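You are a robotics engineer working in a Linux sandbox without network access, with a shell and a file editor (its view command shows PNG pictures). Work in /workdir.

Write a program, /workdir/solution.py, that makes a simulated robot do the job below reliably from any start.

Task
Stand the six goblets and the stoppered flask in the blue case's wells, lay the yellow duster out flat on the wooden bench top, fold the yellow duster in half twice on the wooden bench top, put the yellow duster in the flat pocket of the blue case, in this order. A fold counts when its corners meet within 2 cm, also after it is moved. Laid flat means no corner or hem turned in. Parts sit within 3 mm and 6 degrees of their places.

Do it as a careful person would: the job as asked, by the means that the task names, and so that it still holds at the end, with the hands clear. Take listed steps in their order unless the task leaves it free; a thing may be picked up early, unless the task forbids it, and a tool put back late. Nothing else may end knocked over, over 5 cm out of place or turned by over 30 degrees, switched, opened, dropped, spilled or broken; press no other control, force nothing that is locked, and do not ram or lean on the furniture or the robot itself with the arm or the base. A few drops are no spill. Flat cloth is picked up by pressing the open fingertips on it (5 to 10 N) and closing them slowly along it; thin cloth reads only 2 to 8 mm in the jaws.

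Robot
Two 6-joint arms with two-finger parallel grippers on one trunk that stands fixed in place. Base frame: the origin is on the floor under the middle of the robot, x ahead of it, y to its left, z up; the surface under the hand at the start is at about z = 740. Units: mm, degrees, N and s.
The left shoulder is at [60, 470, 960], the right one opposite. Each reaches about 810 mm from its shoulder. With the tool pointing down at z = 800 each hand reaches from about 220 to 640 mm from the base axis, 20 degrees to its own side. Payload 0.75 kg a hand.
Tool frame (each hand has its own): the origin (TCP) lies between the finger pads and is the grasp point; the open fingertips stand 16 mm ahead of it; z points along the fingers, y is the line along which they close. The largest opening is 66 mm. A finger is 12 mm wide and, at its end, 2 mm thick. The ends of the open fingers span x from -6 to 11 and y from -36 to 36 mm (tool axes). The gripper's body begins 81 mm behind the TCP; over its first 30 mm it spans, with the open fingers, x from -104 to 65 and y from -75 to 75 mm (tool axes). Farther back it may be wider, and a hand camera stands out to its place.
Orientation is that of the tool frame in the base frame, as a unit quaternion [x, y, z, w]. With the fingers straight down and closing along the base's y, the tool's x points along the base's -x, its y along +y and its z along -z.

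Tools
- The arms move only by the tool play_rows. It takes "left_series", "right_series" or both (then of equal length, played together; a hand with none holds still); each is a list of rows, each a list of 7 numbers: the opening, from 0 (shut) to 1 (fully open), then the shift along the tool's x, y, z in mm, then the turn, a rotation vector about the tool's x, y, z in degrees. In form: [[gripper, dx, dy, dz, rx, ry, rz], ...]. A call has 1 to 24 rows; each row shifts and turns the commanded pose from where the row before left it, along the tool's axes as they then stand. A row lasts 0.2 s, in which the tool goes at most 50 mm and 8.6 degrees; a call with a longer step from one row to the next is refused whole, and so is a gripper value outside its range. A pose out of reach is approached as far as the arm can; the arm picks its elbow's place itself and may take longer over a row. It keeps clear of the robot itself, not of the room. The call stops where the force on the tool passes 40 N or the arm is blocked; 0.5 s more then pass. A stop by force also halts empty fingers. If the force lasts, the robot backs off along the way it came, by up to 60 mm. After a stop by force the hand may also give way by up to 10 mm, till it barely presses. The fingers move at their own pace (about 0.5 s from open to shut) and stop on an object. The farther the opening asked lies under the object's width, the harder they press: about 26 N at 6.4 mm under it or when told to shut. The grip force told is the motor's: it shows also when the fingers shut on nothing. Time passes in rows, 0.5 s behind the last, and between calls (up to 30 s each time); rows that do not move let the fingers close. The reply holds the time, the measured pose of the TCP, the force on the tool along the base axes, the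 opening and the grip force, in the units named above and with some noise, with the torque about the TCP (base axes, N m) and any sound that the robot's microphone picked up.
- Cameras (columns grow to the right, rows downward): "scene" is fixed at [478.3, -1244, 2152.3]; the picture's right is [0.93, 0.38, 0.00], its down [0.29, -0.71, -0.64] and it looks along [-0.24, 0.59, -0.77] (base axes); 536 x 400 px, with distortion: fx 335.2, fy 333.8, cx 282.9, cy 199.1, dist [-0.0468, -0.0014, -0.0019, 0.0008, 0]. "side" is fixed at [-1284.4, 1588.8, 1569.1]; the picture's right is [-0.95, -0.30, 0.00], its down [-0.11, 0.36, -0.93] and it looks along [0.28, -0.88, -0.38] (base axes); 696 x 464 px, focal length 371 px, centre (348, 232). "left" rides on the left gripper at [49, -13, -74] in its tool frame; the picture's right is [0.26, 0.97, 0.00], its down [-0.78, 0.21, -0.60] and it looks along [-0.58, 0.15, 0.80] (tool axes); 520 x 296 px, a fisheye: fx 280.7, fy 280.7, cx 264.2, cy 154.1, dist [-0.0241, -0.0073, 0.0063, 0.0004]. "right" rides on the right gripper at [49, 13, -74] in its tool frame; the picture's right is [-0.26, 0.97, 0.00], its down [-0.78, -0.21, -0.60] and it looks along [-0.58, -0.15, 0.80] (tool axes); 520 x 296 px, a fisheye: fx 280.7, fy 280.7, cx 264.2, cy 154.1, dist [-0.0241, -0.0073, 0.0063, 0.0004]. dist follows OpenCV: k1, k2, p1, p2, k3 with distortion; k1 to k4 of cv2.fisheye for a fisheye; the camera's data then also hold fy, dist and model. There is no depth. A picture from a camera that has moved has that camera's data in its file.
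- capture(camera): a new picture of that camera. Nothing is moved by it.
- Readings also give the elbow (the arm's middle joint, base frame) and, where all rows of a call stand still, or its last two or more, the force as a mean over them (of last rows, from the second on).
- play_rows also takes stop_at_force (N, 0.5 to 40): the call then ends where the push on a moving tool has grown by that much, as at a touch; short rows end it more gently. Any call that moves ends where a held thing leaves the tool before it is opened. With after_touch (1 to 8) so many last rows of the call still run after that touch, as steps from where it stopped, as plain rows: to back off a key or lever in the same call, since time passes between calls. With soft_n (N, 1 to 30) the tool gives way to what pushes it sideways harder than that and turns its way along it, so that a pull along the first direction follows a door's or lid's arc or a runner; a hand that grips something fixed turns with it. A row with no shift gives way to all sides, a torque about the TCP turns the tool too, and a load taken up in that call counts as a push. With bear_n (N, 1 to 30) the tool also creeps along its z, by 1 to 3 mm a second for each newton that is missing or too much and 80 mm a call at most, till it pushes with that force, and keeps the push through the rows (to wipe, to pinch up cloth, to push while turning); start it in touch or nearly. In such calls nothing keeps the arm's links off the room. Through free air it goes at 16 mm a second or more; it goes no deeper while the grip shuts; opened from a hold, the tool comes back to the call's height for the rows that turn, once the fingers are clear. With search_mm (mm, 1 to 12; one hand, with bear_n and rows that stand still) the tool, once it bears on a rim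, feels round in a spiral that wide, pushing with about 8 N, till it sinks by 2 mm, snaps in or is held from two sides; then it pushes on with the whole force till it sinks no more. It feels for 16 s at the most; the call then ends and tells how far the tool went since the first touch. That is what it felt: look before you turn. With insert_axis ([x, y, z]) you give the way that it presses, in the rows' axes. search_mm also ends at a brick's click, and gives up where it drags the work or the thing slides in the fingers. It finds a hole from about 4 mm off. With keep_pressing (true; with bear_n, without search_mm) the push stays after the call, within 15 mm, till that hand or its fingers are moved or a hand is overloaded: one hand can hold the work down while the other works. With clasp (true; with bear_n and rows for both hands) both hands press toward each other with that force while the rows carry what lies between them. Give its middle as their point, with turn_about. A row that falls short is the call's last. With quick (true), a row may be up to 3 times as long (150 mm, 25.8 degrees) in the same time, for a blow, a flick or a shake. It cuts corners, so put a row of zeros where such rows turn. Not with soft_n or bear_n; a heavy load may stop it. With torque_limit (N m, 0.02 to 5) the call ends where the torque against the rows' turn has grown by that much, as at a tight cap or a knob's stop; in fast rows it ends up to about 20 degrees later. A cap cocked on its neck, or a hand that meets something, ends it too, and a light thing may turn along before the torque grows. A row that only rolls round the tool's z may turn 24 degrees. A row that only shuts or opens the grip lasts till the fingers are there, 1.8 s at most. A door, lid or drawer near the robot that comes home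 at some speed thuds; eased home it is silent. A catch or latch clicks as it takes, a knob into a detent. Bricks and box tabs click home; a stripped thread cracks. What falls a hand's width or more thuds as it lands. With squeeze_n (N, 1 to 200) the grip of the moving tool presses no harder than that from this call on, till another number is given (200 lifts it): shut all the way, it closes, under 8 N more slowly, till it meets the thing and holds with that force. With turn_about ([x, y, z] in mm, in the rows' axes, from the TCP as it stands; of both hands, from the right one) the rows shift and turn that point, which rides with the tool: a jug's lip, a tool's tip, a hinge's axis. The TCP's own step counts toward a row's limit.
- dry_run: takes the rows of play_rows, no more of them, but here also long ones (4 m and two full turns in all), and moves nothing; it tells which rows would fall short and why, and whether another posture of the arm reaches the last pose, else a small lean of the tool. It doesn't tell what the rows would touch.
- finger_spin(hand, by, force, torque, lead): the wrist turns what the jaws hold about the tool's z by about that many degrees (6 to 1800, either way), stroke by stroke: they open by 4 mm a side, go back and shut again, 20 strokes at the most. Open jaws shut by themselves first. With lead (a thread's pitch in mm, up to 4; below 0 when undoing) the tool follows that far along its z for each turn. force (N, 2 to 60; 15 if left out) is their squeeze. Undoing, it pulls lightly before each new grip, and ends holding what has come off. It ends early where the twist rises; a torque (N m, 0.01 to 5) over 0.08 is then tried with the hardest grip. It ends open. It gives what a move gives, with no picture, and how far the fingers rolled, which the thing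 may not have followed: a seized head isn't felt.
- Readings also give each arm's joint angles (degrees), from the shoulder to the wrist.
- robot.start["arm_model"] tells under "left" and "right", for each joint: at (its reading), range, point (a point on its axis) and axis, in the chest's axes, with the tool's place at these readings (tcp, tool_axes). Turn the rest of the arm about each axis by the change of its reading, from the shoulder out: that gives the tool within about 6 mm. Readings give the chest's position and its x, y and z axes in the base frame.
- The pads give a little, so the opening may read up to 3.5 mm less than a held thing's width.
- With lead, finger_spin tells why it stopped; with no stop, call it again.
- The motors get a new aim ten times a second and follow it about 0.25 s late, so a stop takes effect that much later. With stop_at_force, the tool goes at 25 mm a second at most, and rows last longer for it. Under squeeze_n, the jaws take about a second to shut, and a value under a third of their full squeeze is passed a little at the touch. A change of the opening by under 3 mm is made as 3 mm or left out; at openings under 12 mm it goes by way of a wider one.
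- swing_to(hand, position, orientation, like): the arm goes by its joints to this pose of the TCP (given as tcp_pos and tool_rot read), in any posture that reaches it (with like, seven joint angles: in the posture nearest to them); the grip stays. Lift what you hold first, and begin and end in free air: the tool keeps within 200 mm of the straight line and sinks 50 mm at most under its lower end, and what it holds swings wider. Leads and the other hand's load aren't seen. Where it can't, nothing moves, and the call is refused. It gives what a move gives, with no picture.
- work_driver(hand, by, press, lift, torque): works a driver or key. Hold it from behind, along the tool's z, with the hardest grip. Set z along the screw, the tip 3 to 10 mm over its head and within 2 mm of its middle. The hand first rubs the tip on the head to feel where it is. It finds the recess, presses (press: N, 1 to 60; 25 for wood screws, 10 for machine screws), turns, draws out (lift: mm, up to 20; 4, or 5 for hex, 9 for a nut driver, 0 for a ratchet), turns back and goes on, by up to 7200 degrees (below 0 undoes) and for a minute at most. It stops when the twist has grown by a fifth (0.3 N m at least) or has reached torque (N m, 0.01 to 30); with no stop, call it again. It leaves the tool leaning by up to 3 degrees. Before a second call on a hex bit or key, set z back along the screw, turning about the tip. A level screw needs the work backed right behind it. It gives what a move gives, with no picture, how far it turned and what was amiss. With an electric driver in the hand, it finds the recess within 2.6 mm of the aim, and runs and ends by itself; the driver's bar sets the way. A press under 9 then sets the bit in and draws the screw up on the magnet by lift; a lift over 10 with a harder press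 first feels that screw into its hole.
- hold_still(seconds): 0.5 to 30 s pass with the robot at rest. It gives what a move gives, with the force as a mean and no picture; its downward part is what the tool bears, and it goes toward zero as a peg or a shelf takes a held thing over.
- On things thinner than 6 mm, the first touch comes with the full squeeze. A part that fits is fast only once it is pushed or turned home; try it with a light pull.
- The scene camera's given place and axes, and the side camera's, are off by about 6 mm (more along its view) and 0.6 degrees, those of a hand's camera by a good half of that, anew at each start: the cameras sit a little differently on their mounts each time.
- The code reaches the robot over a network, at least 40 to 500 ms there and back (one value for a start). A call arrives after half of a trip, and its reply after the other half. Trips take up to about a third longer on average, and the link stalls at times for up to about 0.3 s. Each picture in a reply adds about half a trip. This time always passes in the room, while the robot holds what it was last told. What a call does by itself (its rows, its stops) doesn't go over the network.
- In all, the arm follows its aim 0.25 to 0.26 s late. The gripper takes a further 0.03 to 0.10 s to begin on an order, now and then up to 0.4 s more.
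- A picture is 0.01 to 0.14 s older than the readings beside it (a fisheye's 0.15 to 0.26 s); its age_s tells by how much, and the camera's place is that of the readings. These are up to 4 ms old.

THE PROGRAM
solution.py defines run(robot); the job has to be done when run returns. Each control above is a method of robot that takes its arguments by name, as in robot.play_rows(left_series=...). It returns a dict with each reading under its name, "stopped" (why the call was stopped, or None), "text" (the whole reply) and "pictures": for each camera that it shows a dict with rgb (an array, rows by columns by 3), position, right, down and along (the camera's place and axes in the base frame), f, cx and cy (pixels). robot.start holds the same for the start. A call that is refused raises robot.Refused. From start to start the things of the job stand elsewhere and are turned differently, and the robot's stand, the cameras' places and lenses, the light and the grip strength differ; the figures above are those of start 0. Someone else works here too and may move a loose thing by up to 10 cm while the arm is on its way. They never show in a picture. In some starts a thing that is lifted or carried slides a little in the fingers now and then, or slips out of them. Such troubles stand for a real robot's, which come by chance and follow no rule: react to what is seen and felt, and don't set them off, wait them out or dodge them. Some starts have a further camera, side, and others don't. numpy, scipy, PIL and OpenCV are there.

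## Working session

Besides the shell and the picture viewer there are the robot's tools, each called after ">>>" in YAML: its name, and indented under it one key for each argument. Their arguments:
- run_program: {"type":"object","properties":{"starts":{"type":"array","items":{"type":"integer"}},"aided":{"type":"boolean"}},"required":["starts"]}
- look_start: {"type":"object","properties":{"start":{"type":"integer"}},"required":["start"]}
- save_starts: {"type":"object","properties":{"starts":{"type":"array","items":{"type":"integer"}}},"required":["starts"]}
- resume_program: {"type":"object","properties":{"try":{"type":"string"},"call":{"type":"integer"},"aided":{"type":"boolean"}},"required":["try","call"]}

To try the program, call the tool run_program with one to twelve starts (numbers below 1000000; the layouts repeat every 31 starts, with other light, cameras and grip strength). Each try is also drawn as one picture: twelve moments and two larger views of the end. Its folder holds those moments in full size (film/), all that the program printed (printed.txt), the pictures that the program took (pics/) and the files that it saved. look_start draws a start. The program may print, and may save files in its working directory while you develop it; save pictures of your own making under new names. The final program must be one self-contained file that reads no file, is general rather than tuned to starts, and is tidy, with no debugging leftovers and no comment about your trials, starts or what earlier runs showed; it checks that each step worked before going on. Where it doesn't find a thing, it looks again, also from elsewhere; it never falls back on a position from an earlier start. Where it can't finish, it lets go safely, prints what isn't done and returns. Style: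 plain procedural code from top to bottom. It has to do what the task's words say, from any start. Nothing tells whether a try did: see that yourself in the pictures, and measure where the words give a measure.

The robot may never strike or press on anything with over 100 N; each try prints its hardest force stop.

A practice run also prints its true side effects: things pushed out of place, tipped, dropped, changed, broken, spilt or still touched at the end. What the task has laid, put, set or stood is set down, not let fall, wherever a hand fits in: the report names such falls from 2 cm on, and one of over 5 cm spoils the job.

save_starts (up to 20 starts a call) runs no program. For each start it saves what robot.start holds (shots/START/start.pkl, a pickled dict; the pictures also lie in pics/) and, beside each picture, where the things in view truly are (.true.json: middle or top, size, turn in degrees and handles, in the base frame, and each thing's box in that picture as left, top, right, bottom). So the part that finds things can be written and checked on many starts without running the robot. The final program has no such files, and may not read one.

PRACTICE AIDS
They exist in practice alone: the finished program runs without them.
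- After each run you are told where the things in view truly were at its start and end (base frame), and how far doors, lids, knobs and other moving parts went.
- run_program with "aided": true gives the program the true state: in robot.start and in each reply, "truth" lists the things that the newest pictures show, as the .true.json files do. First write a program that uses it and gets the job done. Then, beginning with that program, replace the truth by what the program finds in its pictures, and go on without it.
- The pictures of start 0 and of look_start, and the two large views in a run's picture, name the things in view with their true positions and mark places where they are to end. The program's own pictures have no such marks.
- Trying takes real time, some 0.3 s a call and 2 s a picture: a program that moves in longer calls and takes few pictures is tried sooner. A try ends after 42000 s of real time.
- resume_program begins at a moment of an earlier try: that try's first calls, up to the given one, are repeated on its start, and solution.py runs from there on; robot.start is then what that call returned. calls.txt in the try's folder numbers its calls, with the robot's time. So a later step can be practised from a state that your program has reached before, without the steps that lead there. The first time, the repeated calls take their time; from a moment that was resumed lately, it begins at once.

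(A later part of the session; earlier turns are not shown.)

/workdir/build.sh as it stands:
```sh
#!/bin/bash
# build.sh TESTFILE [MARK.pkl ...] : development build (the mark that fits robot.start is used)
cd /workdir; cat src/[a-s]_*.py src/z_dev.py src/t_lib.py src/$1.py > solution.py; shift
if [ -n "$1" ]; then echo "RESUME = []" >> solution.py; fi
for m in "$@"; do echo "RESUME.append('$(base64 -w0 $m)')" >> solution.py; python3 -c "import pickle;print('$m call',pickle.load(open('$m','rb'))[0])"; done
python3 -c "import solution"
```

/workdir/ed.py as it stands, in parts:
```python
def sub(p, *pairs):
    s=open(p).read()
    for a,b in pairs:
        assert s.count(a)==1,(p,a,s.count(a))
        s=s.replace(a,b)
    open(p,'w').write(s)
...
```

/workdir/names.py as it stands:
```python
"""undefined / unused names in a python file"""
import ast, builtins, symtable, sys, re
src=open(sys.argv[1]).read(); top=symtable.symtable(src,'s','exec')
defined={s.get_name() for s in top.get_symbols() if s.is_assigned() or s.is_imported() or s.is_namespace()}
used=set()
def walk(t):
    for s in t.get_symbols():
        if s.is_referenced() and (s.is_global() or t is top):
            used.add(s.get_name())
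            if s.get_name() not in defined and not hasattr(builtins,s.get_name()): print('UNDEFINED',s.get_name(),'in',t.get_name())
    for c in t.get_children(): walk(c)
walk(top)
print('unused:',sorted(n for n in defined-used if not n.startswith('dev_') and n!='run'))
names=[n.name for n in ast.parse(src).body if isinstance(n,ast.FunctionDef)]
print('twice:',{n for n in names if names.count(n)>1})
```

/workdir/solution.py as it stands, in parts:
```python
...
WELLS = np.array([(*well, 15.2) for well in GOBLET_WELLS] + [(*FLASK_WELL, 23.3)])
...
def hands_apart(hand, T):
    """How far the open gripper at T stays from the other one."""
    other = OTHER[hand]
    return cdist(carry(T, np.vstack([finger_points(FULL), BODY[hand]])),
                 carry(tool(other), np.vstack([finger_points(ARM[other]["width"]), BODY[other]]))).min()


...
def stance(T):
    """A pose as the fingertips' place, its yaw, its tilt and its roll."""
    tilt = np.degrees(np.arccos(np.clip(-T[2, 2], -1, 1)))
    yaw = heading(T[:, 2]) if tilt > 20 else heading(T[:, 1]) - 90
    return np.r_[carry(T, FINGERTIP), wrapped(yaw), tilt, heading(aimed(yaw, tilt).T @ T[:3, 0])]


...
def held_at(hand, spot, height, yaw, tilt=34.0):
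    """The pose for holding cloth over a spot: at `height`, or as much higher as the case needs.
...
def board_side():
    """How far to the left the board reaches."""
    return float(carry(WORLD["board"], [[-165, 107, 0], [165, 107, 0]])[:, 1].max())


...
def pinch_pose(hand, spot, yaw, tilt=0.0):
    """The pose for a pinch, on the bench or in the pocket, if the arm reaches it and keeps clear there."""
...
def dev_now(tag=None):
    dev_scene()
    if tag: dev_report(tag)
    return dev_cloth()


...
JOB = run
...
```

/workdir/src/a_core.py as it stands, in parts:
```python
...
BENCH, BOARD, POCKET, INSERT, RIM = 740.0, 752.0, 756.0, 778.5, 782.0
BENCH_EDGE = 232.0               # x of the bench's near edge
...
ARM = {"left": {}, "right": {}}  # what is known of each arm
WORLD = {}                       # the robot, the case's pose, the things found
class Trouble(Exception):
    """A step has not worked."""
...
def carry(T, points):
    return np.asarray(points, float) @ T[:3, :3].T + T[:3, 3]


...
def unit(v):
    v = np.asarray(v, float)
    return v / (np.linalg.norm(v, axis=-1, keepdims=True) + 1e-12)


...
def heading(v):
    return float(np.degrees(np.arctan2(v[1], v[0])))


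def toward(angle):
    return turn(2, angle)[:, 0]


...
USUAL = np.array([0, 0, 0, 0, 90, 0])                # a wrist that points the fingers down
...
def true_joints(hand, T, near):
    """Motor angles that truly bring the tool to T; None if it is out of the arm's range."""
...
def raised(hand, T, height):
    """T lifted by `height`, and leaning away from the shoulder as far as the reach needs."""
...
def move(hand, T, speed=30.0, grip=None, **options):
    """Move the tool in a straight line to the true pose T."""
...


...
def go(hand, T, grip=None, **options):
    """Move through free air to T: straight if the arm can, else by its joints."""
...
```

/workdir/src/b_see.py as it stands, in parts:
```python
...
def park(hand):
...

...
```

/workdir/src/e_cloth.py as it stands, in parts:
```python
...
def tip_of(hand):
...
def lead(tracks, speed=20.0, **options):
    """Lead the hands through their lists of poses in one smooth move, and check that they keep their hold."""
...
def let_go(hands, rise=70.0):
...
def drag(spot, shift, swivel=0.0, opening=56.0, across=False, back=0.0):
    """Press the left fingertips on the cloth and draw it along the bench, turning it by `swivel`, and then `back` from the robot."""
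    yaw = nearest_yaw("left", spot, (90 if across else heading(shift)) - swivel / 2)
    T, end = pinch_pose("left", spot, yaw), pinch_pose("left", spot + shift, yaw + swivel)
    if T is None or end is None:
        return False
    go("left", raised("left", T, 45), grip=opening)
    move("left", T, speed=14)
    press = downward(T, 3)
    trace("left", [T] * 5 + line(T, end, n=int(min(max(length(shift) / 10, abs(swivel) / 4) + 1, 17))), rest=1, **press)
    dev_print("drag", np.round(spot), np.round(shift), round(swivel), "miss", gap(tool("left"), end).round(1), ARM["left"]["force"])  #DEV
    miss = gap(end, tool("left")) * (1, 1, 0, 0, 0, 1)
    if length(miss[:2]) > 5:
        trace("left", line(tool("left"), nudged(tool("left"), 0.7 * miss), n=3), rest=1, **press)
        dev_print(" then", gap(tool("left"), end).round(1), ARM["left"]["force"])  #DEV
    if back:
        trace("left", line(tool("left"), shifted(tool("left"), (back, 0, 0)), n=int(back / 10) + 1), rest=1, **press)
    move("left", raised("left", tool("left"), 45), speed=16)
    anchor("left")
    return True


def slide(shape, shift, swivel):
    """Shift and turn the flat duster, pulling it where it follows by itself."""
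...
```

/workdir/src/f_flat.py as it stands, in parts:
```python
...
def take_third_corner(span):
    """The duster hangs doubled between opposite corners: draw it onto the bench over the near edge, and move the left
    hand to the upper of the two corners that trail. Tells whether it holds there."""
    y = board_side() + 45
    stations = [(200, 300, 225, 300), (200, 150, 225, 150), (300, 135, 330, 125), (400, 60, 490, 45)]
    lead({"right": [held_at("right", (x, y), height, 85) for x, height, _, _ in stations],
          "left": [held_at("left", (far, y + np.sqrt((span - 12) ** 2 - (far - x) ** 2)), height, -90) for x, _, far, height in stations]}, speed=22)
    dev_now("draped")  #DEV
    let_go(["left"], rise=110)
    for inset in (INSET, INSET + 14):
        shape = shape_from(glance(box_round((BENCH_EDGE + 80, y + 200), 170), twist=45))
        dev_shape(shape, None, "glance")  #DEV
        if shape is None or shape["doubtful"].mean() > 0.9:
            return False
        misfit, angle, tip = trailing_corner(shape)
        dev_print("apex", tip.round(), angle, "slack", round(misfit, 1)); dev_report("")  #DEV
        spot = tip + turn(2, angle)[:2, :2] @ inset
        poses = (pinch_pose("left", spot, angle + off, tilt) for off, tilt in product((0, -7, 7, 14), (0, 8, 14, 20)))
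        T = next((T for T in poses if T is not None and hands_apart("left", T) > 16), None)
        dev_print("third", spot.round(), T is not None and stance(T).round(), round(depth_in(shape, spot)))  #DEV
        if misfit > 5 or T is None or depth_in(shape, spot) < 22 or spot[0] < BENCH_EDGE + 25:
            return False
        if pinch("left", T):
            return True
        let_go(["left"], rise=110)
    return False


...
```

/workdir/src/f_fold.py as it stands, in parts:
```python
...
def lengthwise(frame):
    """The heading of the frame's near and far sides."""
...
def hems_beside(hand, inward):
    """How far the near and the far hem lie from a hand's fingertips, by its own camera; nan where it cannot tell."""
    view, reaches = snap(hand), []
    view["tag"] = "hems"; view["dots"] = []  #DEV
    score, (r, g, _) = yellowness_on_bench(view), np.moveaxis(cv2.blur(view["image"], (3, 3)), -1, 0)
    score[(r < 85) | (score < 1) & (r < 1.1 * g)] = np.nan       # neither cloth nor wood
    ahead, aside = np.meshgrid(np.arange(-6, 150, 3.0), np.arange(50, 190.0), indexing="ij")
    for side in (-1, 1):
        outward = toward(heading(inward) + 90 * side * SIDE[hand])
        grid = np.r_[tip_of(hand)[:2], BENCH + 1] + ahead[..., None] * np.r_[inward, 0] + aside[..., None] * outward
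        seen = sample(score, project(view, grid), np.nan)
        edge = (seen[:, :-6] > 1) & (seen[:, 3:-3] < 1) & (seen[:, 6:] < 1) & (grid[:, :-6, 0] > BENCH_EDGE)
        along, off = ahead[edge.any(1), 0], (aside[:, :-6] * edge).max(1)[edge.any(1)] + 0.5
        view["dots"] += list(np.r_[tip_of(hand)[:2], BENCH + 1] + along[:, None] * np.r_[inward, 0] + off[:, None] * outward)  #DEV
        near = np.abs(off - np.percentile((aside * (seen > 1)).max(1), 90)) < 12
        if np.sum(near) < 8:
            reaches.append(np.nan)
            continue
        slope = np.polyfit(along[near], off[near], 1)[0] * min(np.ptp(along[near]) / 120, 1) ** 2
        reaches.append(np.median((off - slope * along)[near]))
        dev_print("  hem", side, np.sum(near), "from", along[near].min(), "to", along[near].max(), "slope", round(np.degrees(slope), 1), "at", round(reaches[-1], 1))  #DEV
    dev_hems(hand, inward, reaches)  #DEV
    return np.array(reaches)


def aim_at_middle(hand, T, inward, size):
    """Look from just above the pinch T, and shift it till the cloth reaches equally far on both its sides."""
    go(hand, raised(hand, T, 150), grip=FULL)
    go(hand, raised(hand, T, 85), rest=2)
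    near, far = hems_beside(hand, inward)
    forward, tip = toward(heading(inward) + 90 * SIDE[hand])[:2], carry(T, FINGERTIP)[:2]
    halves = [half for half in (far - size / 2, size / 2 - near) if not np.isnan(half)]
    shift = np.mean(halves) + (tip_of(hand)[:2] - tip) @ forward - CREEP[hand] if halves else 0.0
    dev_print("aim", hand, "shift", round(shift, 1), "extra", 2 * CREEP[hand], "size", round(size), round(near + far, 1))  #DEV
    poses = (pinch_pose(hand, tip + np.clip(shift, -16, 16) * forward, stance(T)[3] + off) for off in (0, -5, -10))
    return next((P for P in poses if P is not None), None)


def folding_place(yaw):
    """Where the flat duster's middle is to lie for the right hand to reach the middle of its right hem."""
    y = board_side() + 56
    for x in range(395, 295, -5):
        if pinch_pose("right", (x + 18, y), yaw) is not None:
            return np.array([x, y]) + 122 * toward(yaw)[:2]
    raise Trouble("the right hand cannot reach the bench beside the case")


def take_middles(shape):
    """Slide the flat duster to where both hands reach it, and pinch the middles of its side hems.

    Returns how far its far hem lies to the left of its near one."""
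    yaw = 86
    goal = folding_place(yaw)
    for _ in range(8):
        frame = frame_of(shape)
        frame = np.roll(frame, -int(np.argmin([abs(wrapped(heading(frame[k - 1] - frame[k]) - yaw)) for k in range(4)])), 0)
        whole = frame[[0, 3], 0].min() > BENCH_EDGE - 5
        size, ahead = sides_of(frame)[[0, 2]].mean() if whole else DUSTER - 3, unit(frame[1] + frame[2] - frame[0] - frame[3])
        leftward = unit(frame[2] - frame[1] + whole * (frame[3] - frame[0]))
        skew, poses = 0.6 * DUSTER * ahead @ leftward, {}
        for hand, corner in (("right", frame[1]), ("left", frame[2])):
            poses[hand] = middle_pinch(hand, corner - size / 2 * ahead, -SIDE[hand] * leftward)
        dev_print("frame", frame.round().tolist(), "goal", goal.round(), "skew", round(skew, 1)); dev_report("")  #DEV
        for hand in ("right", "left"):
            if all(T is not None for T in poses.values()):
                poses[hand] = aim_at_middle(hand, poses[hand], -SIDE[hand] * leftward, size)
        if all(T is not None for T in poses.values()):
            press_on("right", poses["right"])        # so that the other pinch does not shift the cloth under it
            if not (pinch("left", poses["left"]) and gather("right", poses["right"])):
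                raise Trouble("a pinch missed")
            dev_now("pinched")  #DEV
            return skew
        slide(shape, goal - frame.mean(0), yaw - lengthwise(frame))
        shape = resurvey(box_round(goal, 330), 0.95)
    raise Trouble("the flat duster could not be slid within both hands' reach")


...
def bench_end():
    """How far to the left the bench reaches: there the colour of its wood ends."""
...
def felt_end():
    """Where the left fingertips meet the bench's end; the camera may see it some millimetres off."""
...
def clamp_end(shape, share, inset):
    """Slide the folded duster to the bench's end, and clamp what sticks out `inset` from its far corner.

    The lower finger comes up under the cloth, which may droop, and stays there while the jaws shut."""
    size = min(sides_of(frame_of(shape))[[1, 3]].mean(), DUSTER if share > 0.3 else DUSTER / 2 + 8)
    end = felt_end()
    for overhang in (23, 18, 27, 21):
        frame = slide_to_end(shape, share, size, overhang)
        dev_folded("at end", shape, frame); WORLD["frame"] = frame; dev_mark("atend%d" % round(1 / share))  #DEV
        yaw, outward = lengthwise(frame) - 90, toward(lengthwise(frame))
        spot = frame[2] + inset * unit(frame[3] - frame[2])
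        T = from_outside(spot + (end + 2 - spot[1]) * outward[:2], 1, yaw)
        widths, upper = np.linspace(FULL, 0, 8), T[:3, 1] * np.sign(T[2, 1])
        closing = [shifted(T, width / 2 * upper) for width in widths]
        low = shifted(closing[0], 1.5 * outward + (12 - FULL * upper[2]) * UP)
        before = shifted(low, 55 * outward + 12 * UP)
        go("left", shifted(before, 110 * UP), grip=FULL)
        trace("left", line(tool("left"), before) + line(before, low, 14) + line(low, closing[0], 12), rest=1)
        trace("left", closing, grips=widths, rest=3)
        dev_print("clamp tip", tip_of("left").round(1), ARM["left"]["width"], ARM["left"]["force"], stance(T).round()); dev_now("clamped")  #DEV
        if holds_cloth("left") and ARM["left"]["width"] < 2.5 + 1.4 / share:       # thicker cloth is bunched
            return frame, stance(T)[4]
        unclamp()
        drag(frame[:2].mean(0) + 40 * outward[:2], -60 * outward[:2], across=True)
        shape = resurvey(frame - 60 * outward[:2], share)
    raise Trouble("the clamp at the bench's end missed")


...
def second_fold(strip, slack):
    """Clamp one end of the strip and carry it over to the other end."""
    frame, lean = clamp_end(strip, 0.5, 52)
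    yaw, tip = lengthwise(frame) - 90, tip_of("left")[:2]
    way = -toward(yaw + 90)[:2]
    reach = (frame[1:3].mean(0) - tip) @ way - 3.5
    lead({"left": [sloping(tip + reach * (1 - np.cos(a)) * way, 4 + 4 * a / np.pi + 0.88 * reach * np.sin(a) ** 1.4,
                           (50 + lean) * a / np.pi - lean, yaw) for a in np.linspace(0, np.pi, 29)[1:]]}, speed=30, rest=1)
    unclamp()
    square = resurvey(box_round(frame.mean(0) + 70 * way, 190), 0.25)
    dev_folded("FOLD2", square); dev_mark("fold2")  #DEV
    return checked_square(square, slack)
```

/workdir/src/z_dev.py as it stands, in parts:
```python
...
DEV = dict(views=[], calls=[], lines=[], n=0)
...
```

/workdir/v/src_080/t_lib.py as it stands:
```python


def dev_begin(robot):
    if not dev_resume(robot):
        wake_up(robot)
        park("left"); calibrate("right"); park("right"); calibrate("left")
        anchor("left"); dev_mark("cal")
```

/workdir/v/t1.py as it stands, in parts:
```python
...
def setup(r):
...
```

```bash
cd /workdir/v && cat > reach2.py <<'E'
from t1 import *
import solution as S
for r in sys.argv[1:]:
    d=setup(r); bs=board_side(); print(r,'bs',round(bs)); WORLD['rods']=[(carry(WORLD["case"], (x, y, POCKET)), carry(WORLD["case"], (x, y, 885 if radius > 20 else 830)), radius + 3) for x, y, radius in WELLS]
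    ARM['right']['width']=2
    for (x,dy,h) in ((400,45,60),(400,20,70),(400,0,80),(420,20,70),(430,0,70),(400,-20,80)):
        T=held_at('right',(x,bs+dy),h,85)
        if T is None: print(x,dy,h,None); continue
        ARM['right']['q']=true_joints('right',T,USUAL)
        out=[]
        for spot,ang in (((330,bs+146),-36),((330,bs+160),-45),((320,bs+140),-55)):
            o=[]
            for tilt in (0,14):
                P=pinch_pose('left',np.array(spot),ang,tilt)
                o.append([round(hands_apart('left',raised('left',P,u))) for u in (0,40,110)])
            out.append(o)
        print((x,dy,h),stance(T).round(),out)
E
python3 reach2.py 080_start2 080_start4 080_start0 2>&1 | sed 's/, /,/g' | tail -24; sed -n '/^def raised/,/^def /p' ../src/a_core.py
```

```text
080_start2 bs 89
(400,45,60) [400. 134. 800.  79.  34.  -0.] [[[21,6,2],[27,6,15]],[[22,3,3],[34,17,20]],[[3,3,3],[25,9,13]]]
(400,20,70) [400. 109. 810.  84.  34.   0.] [[[44,23,8],[49,28,31]],[[45,24,8],[56,38,36]],[[21,10,2],[49,29,27]]]
(400,0,80) [400.  89. 820.  85.  34.  -0.] [[[61,42,26],[69,49,43]],[[63,43,28],[76,58,49]],[[39,28,5],[68,47,37]]]
(420,20,70) [420. 109. 810.  80.  34.  -0.] [[[40,22,6],[55,37,33]],[[44,23,10],[65,49,45]],[[24,18,4],[48,41,37]]]
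(430,0,70) [430.  89. 810.  82.  34.   0.] [[[61,32,23],[71,58,53]],[[67,39,31],[82,70,64]],[[43,33,23],[70,62,57]]]
(400,-20,80) [400.  69. 820.  85.  34.  -0.] [[[81,57,46],[84,69,62]],[[82,58,47],[92,77,69]],[[58,40,21],[80,63,53]]]
080_start4 bs 47
(400,45,60) [400.  92. 800.  85.  34.  -0.] [[[21,5,2],[27,3,17]],[[23,5,2],[34,15,21]],[[5,2,3],[29,7,14]]]
(400,20,70) [400.  67. 810.  85.  34.  -0.] [[[44,24,8],[49,28,31]],[[45,24,8],[56,38,36]],[[21,10,2],[50,29,27]]]
(400,0,80) [400.  47. 820.  85.  34.  -0.] [[[61,42,26],[69,49,43]],[[63,43,27],[76,58,49]],[[39,28,5],[68,47,37]]]
(420,20,70) [420.  67. 810.  84.  34.   0.] [[[42,22,6],[55,36,34]],[[45,24,9],[64,48,44]],[[27,18,5],[53,41,37]]]
(430,0,70) [430.  47. 810.  82.  34.  -0.] [[[61,33,23],[71,57,53]],[[67,38,31],[82,70,64]],[[43,32,23],[71,62,57]]]
(400,-20,80) [400.  27. 820.  84.  34.  -0.] [[[81,57,46],[84,68,62]],[[82,58,47],[92,77,68]],[[57,40,22],[80,64,53]]]
080_start0 bs 1
(400,45,60) [400.  46. 800.  85.  34.   0.] [[[21,6,2],[27,3,17]],[[23,5,2],[34,15,21]],[[5,2,3],[29,7,14]]]
(400,20,70) [400.  21. 810.  83.  34.   0.] [[[44,23,7],[49,28,30]],[[45,24,7],[56,37,36]],[[20,10,2],[49,30,27]]]
(400,0,80) [400.   1. 820.  82.  34.   0.] [[[61,42,26],[69,48,42]],[[62,43,27],[76,58,49]],[[38,28,6],[67,48,37]]]
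(420,20,70) [420.  21. 810.  82.  34.  -0.] [[[41,22,7],[55,37,33]],[[45,23,9],[64,49,45]],[[25,18,5],[50,41,37]]]
(430,0,70) [430.   1. 810.  80.  34.  -0.] [[[60,32,22],[72,58,53]],[[66,39,31],[82,70,65]],[[40,33,23],[67,62,57]]]
(400,-20,80) [400. -19. 820.  81.  34.  -0.] [[[81,57,46],[84,67,61]],[[82,57,47],[91,77,68]],[[57,39,22],[81,64,53]]]
def raised(hand, T, height):
    """T lifted by `height`, and leaning away from the shoulder as far as the reach needs."""
    axis = toward(bearing(hand, T[:3, 3]) - 90)
    for lean in range(0, 90, 2):
        higher = nudged(T, np.r_[0, 0, height, lean * axis])
        if reachable(hand, higher):
            return higher
    return T


def mount(hand):
```

```bash
cd /workdir && python3 - <<'E'
from ed import *
sub('src/f_flat.py',
 ('''    stations = [(200, 300, 225, 300), (200, 150, 225, 150), (300, 135, 330, 125), (400, 60, 490, 45)]
''','''    stations = [(200, 300, 225, 300), (200, 150, 225, 150), (300, 135, 330, 125), (400, 60, 490, 45)]
'''),
 ('''    let_go(["left"], rise=110)
    for inset in''','''    let_go(["left"], rise=110)
    lead({"right": [held_at("right", (428, y - 30), 70, 85)]})         # this takes up the hem's slack and makes room
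    for inset in'''),
 ('''        T = next((T for T in poses if T is not None and hands_apart("left", T) > 16), None)''',
  '''        T = next((T for T in poses if T is not None and min(hands_apart("left", raised("left", T, up)) for up in range(0, 180, 34)) > 18), None)'''))
sub('src/e_cloth.py',
 ('''    go("left", raised("left", T, 45), grip=opening)
    move("left", T, speed=14)
    press''','''    if go("left", raised("left", T, 45), grip=opening) or move("left", T, speed=14):
        raise Trouble("the way to the duster is not free")
    press'''))
sub('src/f_fold.py',
 ('(grid[:, :-6, 0] > BENCH_EDGE)','(grid[:, :-6, 0] > BENCH_EDGE + 7)'),
 ('''    poses = (pinch_pose(hand, tip + np.clip(shift, -16, 16) * forward, stance(T)[3] + off) for off in (0, -5, -10))
''','''    poses = (pinch_pose(hand, tip + np.clip(shift, -16, 16) * forward + deeper * inward, stance(T)[3] + off)
             for off, deeper in product((0, -5, 5, -10), (0, 4, -4, 8)))
'''),
 ('(x + 18, y), yaw)','(x + 25, y), yaw)'),
 ('''            return skew
        slide(''','''            return skew
        park("right")
        slide('''),
 ('''        yaw, outward = lengthwise(frame) - 90, toward(lengthwise(frame))
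''','''        outward = np.r_[unit(frame[2] - frame[1]), 0]
        yaw = heading(outward) - 90
'''),
 ('''    """Clamp one end of the strip and carry it over to the other end."""
    frame, lean = clamp_end(strip, 0.5, 52)
    yaw, tip = lengthwise(frame) - 90, tip_of("left")[:2]
    way = -toward(yaw + 90)[:2]
    reach = (frame[1:3].mean(0) - tip) @ way - 3.5
''','''    """Clamp one end of the strip and carry it over to the other end, corners onto corners."""
    frame, lean = clamp_end(strip, 0.5, 52)
    way, tip = unit(frame[1] - frame[2]), tip_of("left")[:2]
    yaw, reach = heading(way) + 90, (frame[1:3].mean(0) - tip) @ way - (felt_end() - bench_end()) - 3.5
'''))
E
grep -n "def dev_print" -A12 src/z_dev.py; grep -n "^def run" -A22 src/z_dev.py; grep -n "def take_readings" -A10 src/a_core.py
```

```text
28:def dev_print(*a):
29-    DEV["lines"].append("[%d %.0fs] " % (DEV["n"], DEV.get("clock") or 0) + " ".join(str(x) for x in a))
30-
31-
32-def dev_view(view):
33-    view["id"] = len(DEV["views"]); view["call"] = DEV["n"]; view["truth"] = DEV.get("truth")
34-    view["tools"] = {h: tool(h) for h in ARM}; view["mount"] = mount(view["hand"]); view["case"] = WORLD.get("case")
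35-    DEV["views"].append(view)
36-
37-
38-def dev_truth(name):
39-    return [t for t in DEV.get("truth") or [] if t["name"] == name]
40-
111:def run(robot):
112-    t = time.time()
113-    try:
114-        main(Spy(robot))
115-    except Exception:
116-        dev_print(" | ".join(l.strip() for l in traceback.format_exc().splitlines() if "File" in l or ":" in l[:25])[-330:]); print(traceback.format_exc()[-80:])
117-    dev_print("real time", round(time.time() - t))
118-    dev_save()
119-
120-
121-def dev_draw(shape, flat, views, truth=None, centre=None):
122-    c = np.rint(centre if centre is not None else (shape["middle"] if shape else np.array([450, 250])))
123-    G = level_grid(c[0] - 200, c[0] + 200, c[1] - 200, c[1] + 200, BENCH + 1, 1.0)[::-1, ::-1]
124-    im = np.zeros((400, 400, 3), np.float32); done = np.zeros((400, 400), bool)
125-    for v in views:
126-        v.setdefault("image", v["rgb"].astype(np.float32))
127-        px = project(v, G); ok = sample((~ARM[v["hand"]]["fingers"]).astype(np.float32), px) > 0.99
128-        im[ok & ~done] = sample(v["image"], px)[ok & ~done]; done |= ok
129-    im = im.astype(np.uint8).copy()
130-    P = lambda p: (int(round(c[1] + 199 - p[1])), int(round(c[0] + 199 - p[0])))
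131-    if shape:
132-        for p, d in zip(shape["outline"][::3], shape["doubtful"][::3]): cv2.circle(im, P(p), 0, (255, 0, 0) if d else (0, 0, 255), -1)
133-    if truth is not None:
256:def take_readings(reply):
257-    for hand, arm in ARM.items():
258-        told = np.array(reply[hand + "_joint angles"])[[0, 1, 3, 4, 5, 6]]
259-        q = joints_for(hand, read_pose(reply, hand), told)
260-        arm["q"] = q if q is not None and np.abs(q - told).max() < 1.0 else told
261-        arm["width"] = reply[hand + "_grip_width"]
262-        arm["torque"] = np.array(reply[hand + "_torque"])  #DEV
263-        arm["force"] = np.array(reply.get(hand + "_mean force", reply[hand + "_contact_force"]))
264-    return reply
265-
266-
```

```bash
cd /workdir && python3 - <<'E'
from ed import *
sub('src/z_dev.py',('''" ".join(str(x) for x in a))

''','''" ".join(str(x) for x in a))
    if (DEV.get("clock") or 0) > DEV.get("until", 1e9):
        DEV.pop("until"); raise SystemError("dev clock")

'''))
E
cat src/t_full.py; cat > src/t_full.py <<'E'

def main(robot):
    DEV["until"] = 2100
    job(robot)
E
grep -n "job\b" src/z_dev.py src/t_lib.py src/i_run.py | head
```

```text
def main(robot):
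    DEV["budget"] = 3
    JOB(robot)
    dev_now("END")
src/i_run.py:3:# ---------------------------------------------------------------- the job
src/i_run.py:30:        print("The job is done.")
```

```bash
cd /workdir && grep -n "JOB" src/*.py | head -3; cat > src/t_full.py <<'E'


def main(robot):
    DEV["until"] = 2100
    JOB(robot)
    dev_now("END")
E
./build.sh t_full && python3 names.py solution.py; rm -rf v/src_082; cp -r src v/src_082
```

```text
src/z_dev.py:110:JOB = run
unused: ['gripper_body']
twice: {'run'}
```

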